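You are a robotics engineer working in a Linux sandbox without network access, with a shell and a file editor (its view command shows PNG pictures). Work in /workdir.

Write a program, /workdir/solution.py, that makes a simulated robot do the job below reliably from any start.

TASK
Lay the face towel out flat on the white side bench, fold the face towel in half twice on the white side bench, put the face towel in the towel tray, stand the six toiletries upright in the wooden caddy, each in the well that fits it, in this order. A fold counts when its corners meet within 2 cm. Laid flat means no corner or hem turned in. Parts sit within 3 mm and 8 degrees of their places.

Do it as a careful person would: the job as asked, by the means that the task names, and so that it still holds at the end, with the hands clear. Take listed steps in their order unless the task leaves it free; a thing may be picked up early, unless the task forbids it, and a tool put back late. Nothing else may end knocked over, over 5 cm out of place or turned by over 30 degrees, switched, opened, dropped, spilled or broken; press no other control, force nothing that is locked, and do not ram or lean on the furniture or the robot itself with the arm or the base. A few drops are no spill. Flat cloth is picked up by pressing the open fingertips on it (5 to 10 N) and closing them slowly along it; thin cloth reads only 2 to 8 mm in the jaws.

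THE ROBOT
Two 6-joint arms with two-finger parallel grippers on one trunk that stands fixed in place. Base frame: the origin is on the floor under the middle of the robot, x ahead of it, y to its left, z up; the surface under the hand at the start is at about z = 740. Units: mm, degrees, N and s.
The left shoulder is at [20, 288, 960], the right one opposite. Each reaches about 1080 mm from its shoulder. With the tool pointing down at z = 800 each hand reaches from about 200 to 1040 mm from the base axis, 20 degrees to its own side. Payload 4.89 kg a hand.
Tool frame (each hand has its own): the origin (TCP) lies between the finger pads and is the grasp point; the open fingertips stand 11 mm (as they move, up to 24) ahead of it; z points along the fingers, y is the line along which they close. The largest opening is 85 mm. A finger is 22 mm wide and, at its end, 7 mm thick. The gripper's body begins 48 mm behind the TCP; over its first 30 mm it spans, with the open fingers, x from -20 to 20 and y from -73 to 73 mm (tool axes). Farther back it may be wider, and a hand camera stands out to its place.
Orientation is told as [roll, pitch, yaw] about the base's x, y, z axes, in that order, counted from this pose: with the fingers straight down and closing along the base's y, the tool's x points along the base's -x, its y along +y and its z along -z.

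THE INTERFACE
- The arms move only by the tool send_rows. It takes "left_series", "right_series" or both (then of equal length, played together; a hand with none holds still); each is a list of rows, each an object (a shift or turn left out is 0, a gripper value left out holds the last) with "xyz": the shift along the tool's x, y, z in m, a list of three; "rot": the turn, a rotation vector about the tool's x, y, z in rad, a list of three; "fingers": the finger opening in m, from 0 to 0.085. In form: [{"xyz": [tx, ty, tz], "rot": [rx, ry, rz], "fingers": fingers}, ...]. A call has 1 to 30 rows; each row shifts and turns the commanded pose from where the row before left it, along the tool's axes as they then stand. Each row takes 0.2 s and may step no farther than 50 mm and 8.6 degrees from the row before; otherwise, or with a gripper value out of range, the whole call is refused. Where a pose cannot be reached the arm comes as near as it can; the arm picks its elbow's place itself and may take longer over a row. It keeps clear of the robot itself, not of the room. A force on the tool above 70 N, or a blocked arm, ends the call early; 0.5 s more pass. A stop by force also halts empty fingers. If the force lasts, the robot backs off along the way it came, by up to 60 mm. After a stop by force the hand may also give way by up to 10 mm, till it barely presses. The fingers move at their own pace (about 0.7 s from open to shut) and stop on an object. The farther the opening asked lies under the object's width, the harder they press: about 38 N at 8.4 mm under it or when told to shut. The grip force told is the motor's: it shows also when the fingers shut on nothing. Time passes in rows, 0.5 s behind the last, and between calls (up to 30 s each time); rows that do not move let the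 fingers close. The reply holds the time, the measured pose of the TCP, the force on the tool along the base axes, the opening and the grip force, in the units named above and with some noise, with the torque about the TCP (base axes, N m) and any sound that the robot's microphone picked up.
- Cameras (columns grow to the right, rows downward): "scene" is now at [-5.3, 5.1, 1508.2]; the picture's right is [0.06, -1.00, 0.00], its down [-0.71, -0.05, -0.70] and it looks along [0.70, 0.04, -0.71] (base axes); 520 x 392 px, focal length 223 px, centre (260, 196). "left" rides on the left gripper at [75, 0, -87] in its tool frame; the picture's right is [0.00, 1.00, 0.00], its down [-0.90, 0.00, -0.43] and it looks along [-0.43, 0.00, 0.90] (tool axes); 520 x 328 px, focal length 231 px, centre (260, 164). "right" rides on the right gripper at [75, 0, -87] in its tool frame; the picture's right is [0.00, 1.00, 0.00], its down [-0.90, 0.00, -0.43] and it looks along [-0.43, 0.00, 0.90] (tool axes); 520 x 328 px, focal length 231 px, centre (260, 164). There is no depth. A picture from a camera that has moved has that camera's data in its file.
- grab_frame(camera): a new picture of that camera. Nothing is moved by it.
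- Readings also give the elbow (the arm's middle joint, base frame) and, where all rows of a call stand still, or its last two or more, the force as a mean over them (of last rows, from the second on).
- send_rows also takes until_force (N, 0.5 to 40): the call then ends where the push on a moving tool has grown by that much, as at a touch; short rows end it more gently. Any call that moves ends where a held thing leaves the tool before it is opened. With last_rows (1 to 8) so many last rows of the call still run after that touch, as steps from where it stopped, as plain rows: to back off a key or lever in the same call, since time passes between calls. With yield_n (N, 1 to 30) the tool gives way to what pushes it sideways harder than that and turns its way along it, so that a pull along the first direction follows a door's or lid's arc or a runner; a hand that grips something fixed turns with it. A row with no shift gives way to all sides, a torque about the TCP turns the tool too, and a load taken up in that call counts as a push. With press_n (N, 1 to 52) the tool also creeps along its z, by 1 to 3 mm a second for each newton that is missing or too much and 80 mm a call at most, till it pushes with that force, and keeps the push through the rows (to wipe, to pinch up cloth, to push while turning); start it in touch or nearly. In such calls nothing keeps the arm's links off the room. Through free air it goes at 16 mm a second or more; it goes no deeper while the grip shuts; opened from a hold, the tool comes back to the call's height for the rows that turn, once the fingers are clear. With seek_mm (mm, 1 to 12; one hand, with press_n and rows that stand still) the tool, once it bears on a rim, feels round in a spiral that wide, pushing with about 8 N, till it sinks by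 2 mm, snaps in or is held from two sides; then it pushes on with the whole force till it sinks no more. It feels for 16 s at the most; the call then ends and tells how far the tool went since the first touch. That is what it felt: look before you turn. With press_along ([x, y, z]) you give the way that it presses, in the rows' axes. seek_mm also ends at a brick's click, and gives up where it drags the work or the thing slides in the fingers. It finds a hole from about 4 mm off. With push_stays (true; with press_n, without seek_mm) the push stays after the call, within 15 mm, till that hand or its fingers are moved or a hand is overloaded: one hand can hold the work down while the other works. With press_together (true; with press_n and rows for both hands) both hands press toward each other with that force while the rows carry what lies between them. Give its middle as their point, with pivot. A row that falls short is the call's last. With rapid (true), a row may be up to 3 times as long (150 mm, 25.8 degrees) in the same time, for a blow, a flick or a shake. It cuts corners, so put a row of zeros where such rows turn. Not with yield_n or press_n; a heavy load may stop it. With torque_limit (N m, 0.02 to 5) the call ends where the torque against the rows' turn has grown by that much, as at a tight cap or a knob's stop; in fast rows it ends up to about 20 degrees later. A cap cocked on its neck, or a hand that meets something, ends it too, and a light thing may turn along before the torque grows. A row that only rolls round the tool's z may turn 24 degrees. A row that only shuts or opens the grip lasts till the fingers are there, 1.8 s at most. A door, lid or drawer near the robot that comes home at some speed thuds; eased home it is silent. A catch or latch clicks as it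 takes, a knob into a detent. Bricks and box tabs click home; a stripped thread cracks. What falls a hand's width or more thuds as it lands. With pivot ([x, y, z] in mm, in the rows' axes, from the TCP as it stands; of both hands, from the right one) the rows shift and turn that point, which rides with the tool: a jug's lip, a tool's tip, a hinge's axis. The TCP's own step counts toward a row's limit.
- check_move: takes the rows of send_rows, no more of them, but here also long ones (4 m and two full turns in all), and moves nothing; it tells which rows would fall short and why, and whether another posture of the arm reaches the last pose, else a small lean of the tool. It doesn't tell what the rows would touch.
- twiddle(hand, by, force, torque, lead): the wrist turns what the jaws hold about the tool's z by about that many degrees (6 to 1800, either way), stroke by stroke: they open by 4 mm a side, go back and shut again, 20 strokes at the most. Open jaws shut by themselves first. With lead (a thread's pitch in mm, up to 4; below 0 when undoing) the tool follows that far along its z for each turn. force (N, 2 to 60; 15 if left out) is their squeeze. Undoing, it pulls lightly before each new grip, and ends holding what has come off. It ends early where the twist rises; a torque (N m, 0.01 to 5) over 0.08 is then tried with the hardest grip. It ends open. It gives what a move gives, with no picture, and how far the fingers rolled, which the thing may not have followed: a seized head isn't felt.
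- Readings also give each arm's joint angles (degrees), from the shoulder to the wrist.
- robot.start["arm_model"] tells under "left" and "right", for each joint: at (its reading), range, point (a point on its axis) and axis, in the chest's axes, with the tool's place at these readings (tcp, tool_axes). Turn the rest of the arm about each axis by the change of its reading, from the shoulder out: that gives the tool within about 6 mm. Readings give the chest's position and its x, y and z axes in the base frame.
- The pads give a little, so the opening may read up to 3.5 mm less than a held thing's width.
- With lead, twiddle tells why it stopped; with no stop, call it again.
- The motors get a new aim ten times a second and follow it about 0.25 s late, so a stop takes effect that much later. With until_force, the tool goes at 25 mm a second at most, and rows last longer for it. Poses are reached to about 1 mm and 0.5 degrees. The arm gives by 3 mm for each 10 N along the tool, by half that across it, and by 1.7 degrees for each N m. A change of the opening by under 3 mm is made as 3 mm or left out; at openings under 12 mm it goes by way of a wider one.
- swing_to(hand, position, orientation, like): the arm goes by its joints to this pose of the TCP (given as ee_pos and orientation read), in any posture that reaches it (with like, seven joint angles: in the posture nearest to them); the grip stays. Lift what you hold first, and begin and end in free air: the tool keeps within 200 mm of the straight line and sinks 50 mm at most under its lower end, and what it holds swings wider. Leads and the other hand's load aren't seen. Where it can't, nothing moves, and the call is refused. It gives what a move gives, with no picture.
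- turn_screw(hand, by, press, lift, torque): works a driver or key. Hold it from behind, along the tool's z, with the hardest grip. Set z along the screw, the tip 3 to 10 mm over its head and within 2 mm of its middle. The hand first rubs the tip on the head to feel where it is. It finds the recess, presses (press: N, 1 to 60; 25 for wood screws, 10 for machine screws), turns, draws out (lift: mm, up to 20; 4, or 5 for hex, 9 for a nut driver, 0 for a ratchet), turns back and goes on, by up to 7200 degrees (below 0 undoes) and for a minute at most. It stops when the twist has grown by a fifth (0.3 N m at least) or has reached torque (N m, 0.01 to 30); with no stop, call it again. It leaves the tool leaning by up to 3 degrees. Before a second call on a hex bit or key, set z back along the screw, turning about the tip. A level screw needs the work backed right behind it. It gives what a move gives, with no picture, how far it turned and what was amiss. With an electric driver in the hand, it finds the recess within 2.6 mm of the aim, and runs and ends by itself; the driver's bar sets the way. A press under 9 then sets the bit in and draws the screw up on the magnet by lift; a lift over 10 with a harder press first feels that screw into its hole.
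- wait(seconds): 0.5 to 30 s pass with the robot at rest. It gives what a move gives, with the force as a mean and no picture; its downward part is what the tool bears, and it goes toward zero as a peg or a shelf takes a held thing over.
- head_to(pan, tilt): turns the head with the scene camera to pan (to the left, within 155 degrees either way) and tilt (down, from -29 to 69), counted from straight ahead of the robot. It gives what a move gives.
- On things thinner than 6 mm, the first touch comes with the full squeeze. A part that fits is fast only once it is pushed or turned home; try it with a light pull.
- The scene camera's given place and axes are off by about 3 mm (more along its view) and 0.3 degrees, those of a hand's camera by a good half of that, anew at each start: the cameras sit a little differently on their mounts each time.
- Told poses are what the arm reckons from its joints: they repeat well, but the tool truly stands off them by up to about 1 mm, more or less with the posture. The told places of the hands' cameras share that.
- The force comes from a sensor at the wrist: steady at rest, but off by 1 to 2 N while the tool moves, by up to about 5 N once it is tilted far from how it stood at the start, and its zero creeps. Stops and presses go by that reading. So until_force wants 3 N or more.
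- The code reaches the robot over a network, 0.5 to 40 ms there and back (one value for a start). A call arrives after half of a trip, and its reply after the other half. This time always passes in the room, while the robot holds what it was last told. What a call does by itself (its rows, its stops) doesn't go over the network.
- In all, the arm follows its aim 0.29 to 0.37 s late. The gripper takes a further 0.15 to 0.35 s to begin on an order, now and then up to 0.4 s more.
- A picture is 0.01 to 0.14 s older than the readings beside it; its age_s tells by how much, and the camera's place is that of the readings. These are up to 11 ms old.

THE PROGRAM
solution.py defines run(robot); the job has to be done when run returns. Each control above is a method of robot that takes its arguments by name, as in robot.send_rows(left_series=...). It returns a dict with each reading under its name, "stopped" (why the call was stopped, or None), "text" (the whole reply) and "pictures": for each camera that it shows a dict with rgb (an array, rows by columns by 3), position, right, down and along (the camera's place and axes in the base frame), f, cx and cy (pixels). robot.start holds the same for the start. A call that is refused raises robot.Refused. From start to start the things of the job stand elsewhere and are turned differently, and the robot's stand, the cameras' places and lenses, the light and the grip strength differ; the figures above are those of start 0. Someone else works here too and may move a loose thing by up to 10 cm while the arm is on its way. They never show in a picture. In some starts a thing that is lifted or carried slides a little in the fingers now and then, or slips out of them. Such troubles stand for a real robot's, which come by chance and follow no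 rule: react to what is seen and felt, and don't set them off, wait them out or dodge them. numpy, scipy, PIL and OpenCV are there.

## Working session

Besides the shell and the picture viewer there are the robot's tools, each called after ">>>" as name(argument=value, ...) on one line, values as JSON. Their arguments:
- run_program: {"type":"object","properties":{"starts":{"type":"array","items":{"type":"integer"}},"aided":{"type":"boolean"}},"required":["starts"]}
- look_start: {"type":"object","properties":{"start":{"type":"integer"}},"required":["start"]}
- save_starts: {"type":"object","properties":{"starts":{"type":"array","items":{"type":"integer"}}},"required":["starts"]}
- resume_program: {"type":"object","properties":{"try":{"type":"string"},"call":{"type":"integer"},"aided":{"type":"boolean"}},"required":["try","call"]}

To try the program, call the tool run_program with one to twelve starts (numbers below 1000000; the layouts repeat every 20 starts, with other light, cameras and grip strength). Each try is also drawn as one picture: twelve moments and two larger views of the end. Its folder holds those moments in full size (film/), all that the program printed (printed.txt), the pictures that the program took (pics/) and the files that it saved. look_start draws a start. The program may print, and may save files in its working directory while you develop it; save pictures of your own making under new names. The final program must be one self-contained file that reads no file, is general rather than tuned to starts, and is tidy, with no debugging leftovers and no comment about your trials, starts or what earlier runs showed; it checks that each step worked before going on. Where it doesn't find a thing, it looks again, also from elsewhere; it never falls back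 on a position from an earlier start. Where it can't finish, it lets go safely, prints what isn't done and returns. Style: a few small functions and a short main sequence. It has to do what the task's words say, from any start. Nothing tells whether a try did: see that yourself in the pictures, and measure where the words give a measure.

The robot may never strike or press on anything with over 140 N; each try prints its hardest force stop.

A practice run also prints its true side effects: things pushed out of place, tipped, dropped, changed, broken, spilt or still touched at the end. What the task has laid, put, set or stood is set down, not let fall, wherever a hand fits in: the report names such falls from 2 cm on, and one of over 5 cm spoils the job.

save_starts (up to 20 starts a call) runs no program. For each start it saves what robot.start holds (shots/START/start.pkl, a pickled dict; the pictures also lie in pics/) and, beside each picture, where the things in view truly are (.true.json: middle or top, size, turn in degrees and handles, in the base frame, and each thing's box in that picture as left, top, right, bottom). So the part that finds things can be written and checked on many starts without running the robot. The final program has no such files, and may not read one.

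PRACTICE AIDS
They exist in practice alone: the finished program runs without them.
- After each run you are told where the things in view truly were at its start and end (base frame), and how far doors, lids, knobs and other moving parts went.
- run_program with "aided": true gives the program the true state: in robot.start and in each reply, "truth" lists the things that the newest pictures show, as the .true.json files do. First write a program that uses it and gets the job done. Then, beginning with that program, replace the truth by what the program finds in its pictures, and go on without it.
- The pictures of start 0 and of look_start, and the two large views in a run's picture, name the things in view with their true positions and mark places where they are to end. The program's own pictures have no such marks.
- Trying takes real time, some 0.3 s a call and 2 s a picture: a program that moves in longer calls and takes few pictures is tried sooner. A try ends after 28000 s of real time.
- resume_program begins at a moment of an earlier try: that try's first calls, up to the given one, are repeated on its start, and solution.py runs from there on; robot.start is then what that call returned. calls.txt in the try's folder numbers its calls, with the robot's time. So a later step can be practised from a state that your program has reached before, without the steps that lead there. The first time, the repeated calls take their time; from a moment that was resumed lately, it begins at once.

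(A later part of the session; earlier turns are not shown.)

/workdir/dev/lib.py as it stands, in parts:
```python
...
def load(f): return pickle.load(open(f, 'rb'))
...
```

View /workdir/v/final_check.png

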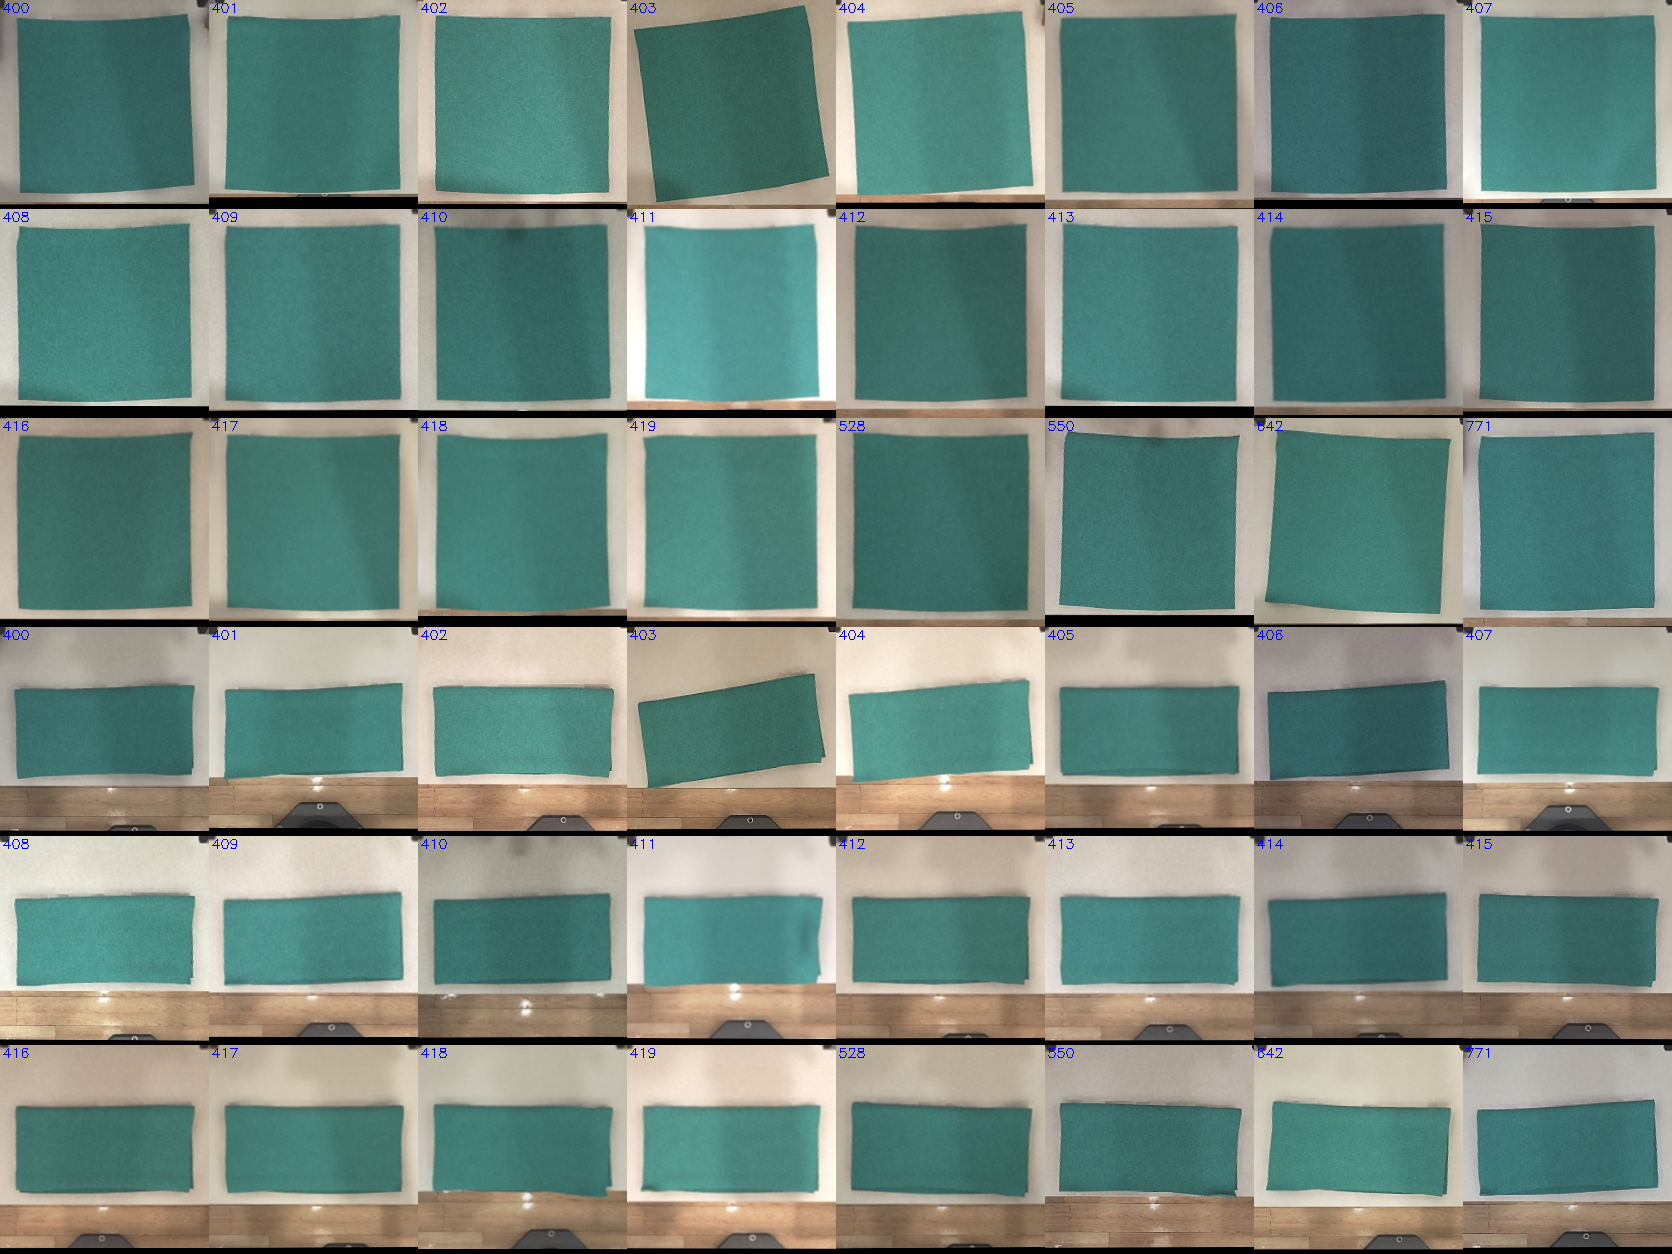

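```bash
cd /workdir; cat > dev/f2.py <<'EOF'
import glob, json, numpy as np, cv2
rows=[]
for run in sorted(glob.glob('runs/07[56]_*')):
    js=sorted(glob.glob(run+'/pics/*.json')); last=max(i for i,j in enumerate(js) if 'left' in j and json.load(open(j))['position'][2]<1100)
    R=[j for j in js[last:] if 'right' in j and json.load(open(j))['position'][2]<1100]
    print(run[-3:],len(R),end='; ')
    if run[-3:] in ('400','402','415'):
        ims=[]
        for j in R[3:]:
            im=cv2.resize(cv2.imread(j[:-4]+'png'),(234,148),interpolation=cv2.INTER_AREA); cv2.putText(im,run[-3:]+' '+j.split('/')[-1][:3],(2,12),0,.45,(255,0,0)); ims.append(im)
        ims+=[ims[0]*0]*(-len(ims)%7); cv2.imwrite('v/t%s.png'%run[-3:],np.vstack([np.hstack(ims[k:k+7]) for k in range(0,len(ims),7)]))
EOF
python3 dev/f2.py
```

```text
400 31; 401 27; 402 36; 403 30; 404 27; 405 27; 406 27; 407 27; 408 27; 409 27; 410 29; 411 27; 412 27; 413 31; 414 30; 415 39; 416 27; 417 27; 418 27; 419 27; 528 27; 550 27; 642 27; 771 29; 
```

View /workdir/v/t400.png

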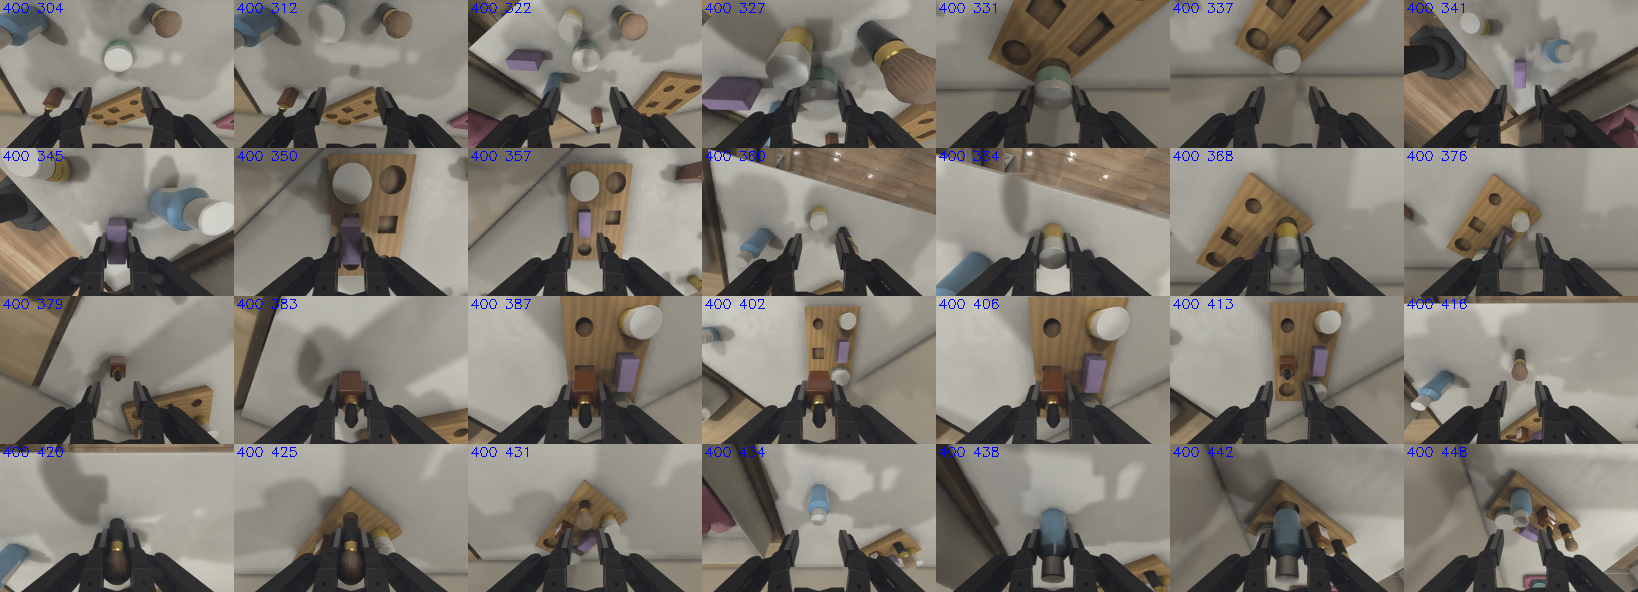

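View /workdir/v/t402.png

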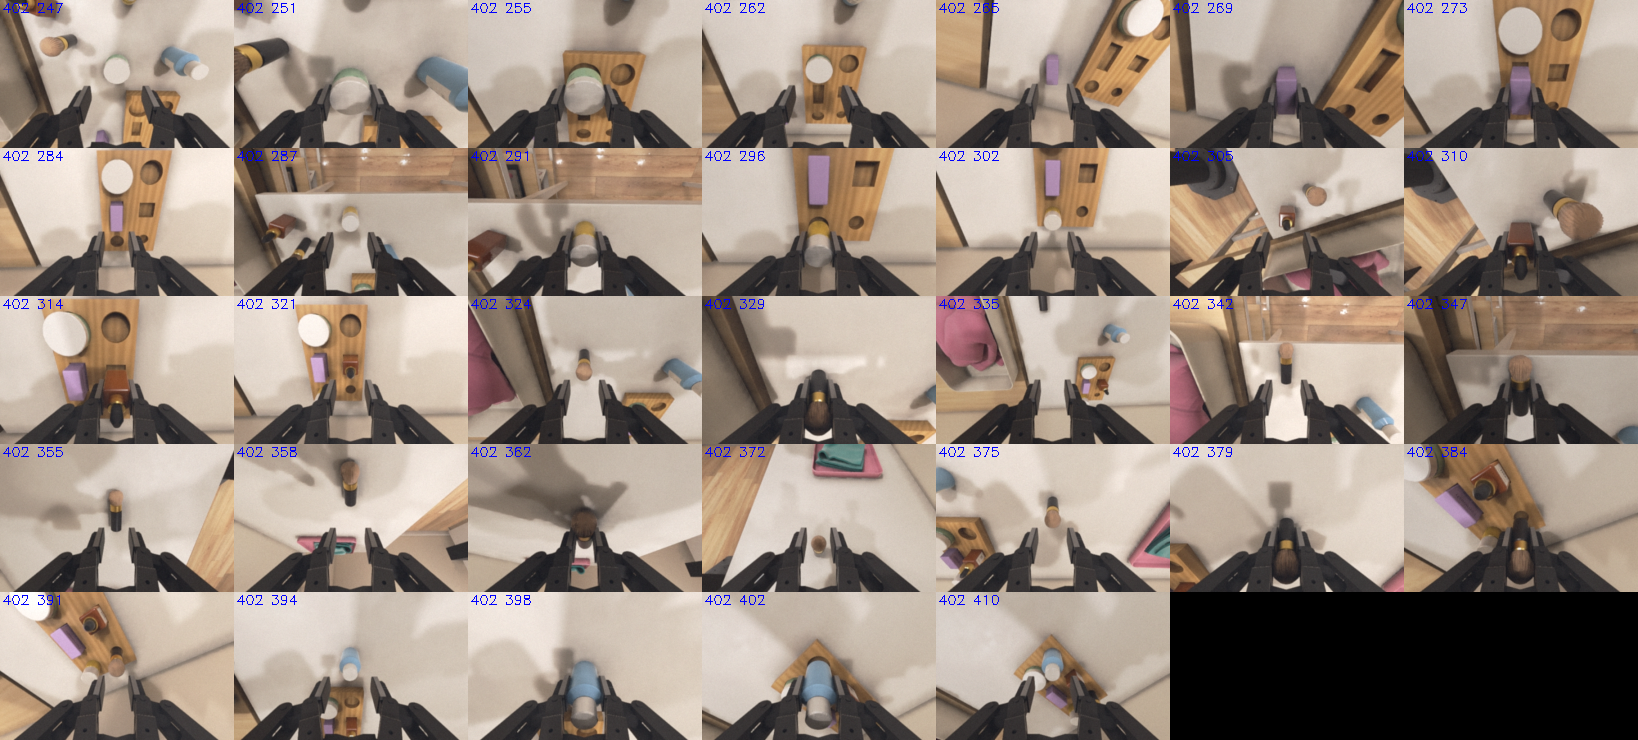

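View /workdir/v/t415.png

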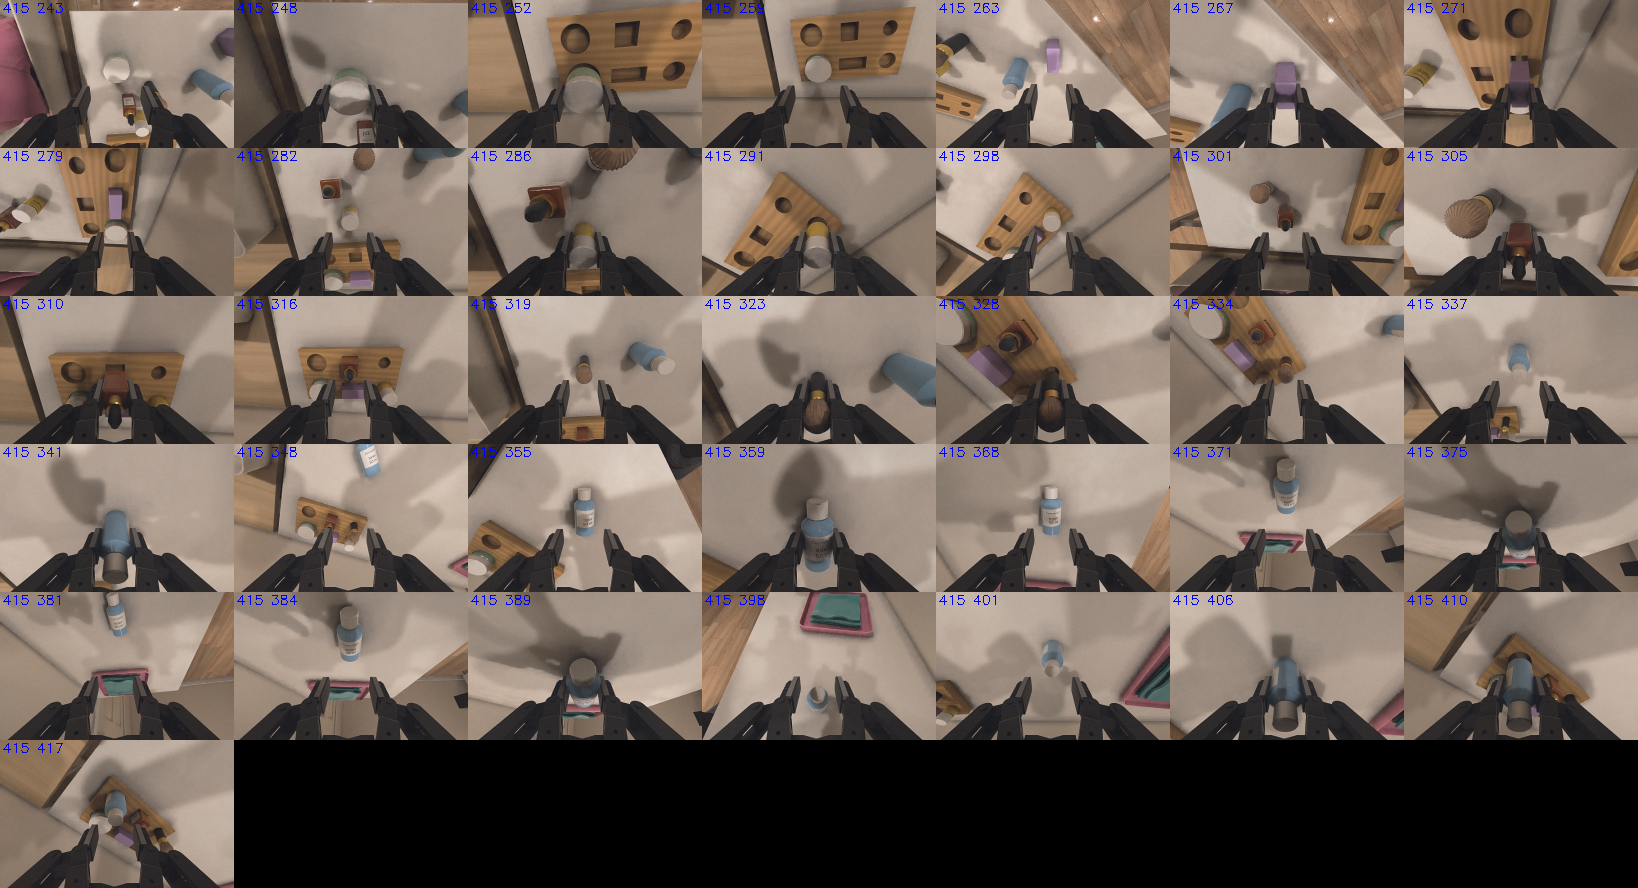

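```bash
cd /workdir; cat > dev/f3.py <<'EOF'
import glob, json, numpy as np, cv2
out=[]
for run in sorted(glob.glob('runs/07[56]_*')):
    if run[-3:] not in ('403','410','413','414','771'): continue
    js=sorted(glob.glob(run+'/pics/*.json')); last=max(i for i,j in enumerate(js) if 'left' in j and json.load(open(j))['position'][2]<1100)
    R=[j for j in js[last:] if 'right' in j and json.load(open(j))['position'][2]<1100]
    ims=[]
    for j in R[3:]:
        im=cv2.resize(cv2.imread(j[:-4]+'png'),(182,115),interpolation=cv2.INTER_AREA); cv2.putText(im,run[-3:]+' '+j.split('/')[-1][:3],(2,12),0,.4,(255,0,0)); ims.append(im)
    out+=ims+[ims[0]*0]*(-len(ims)%10)
cv2.imwrite('v/t_rest.png',np.vstack([np.hstack(out[k:k+10]) for k in range(0,len(out),10)]))
EOF
python3 dev/f3.py; cmp solution.py runs/076_start771/solution.py && echo same; grep -n -i "trace\|truth\|dbg\|open(\|pickle\|trial\|start [0-9]" solution.py
```

```text
same
```

View /workdir/v/t_rest.png

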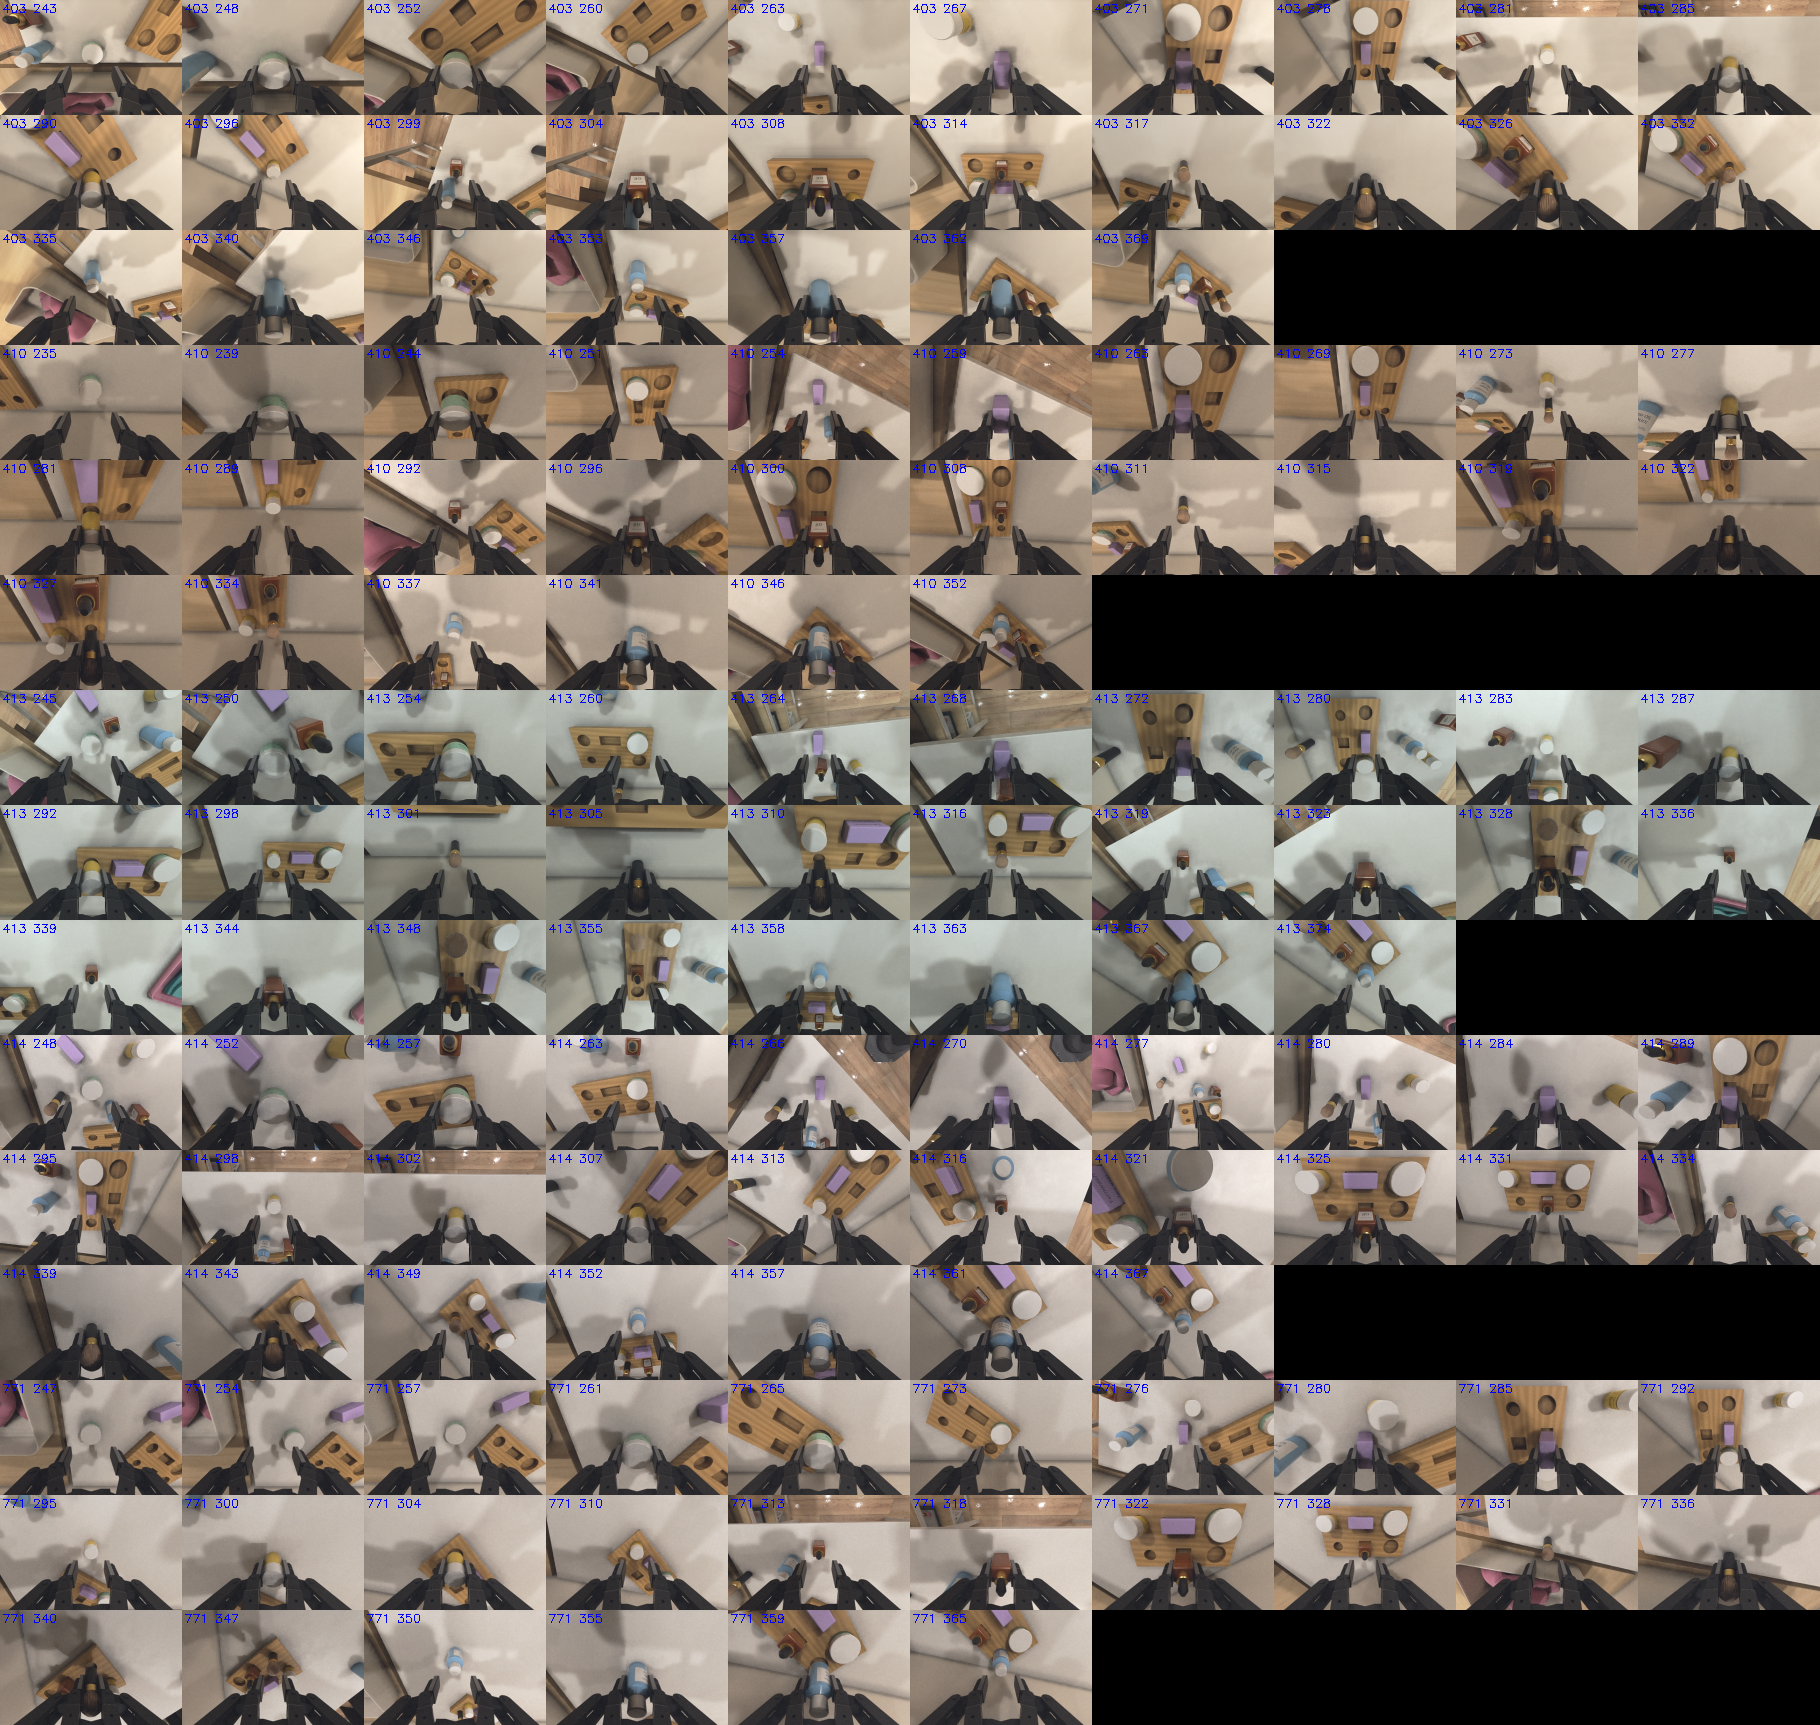

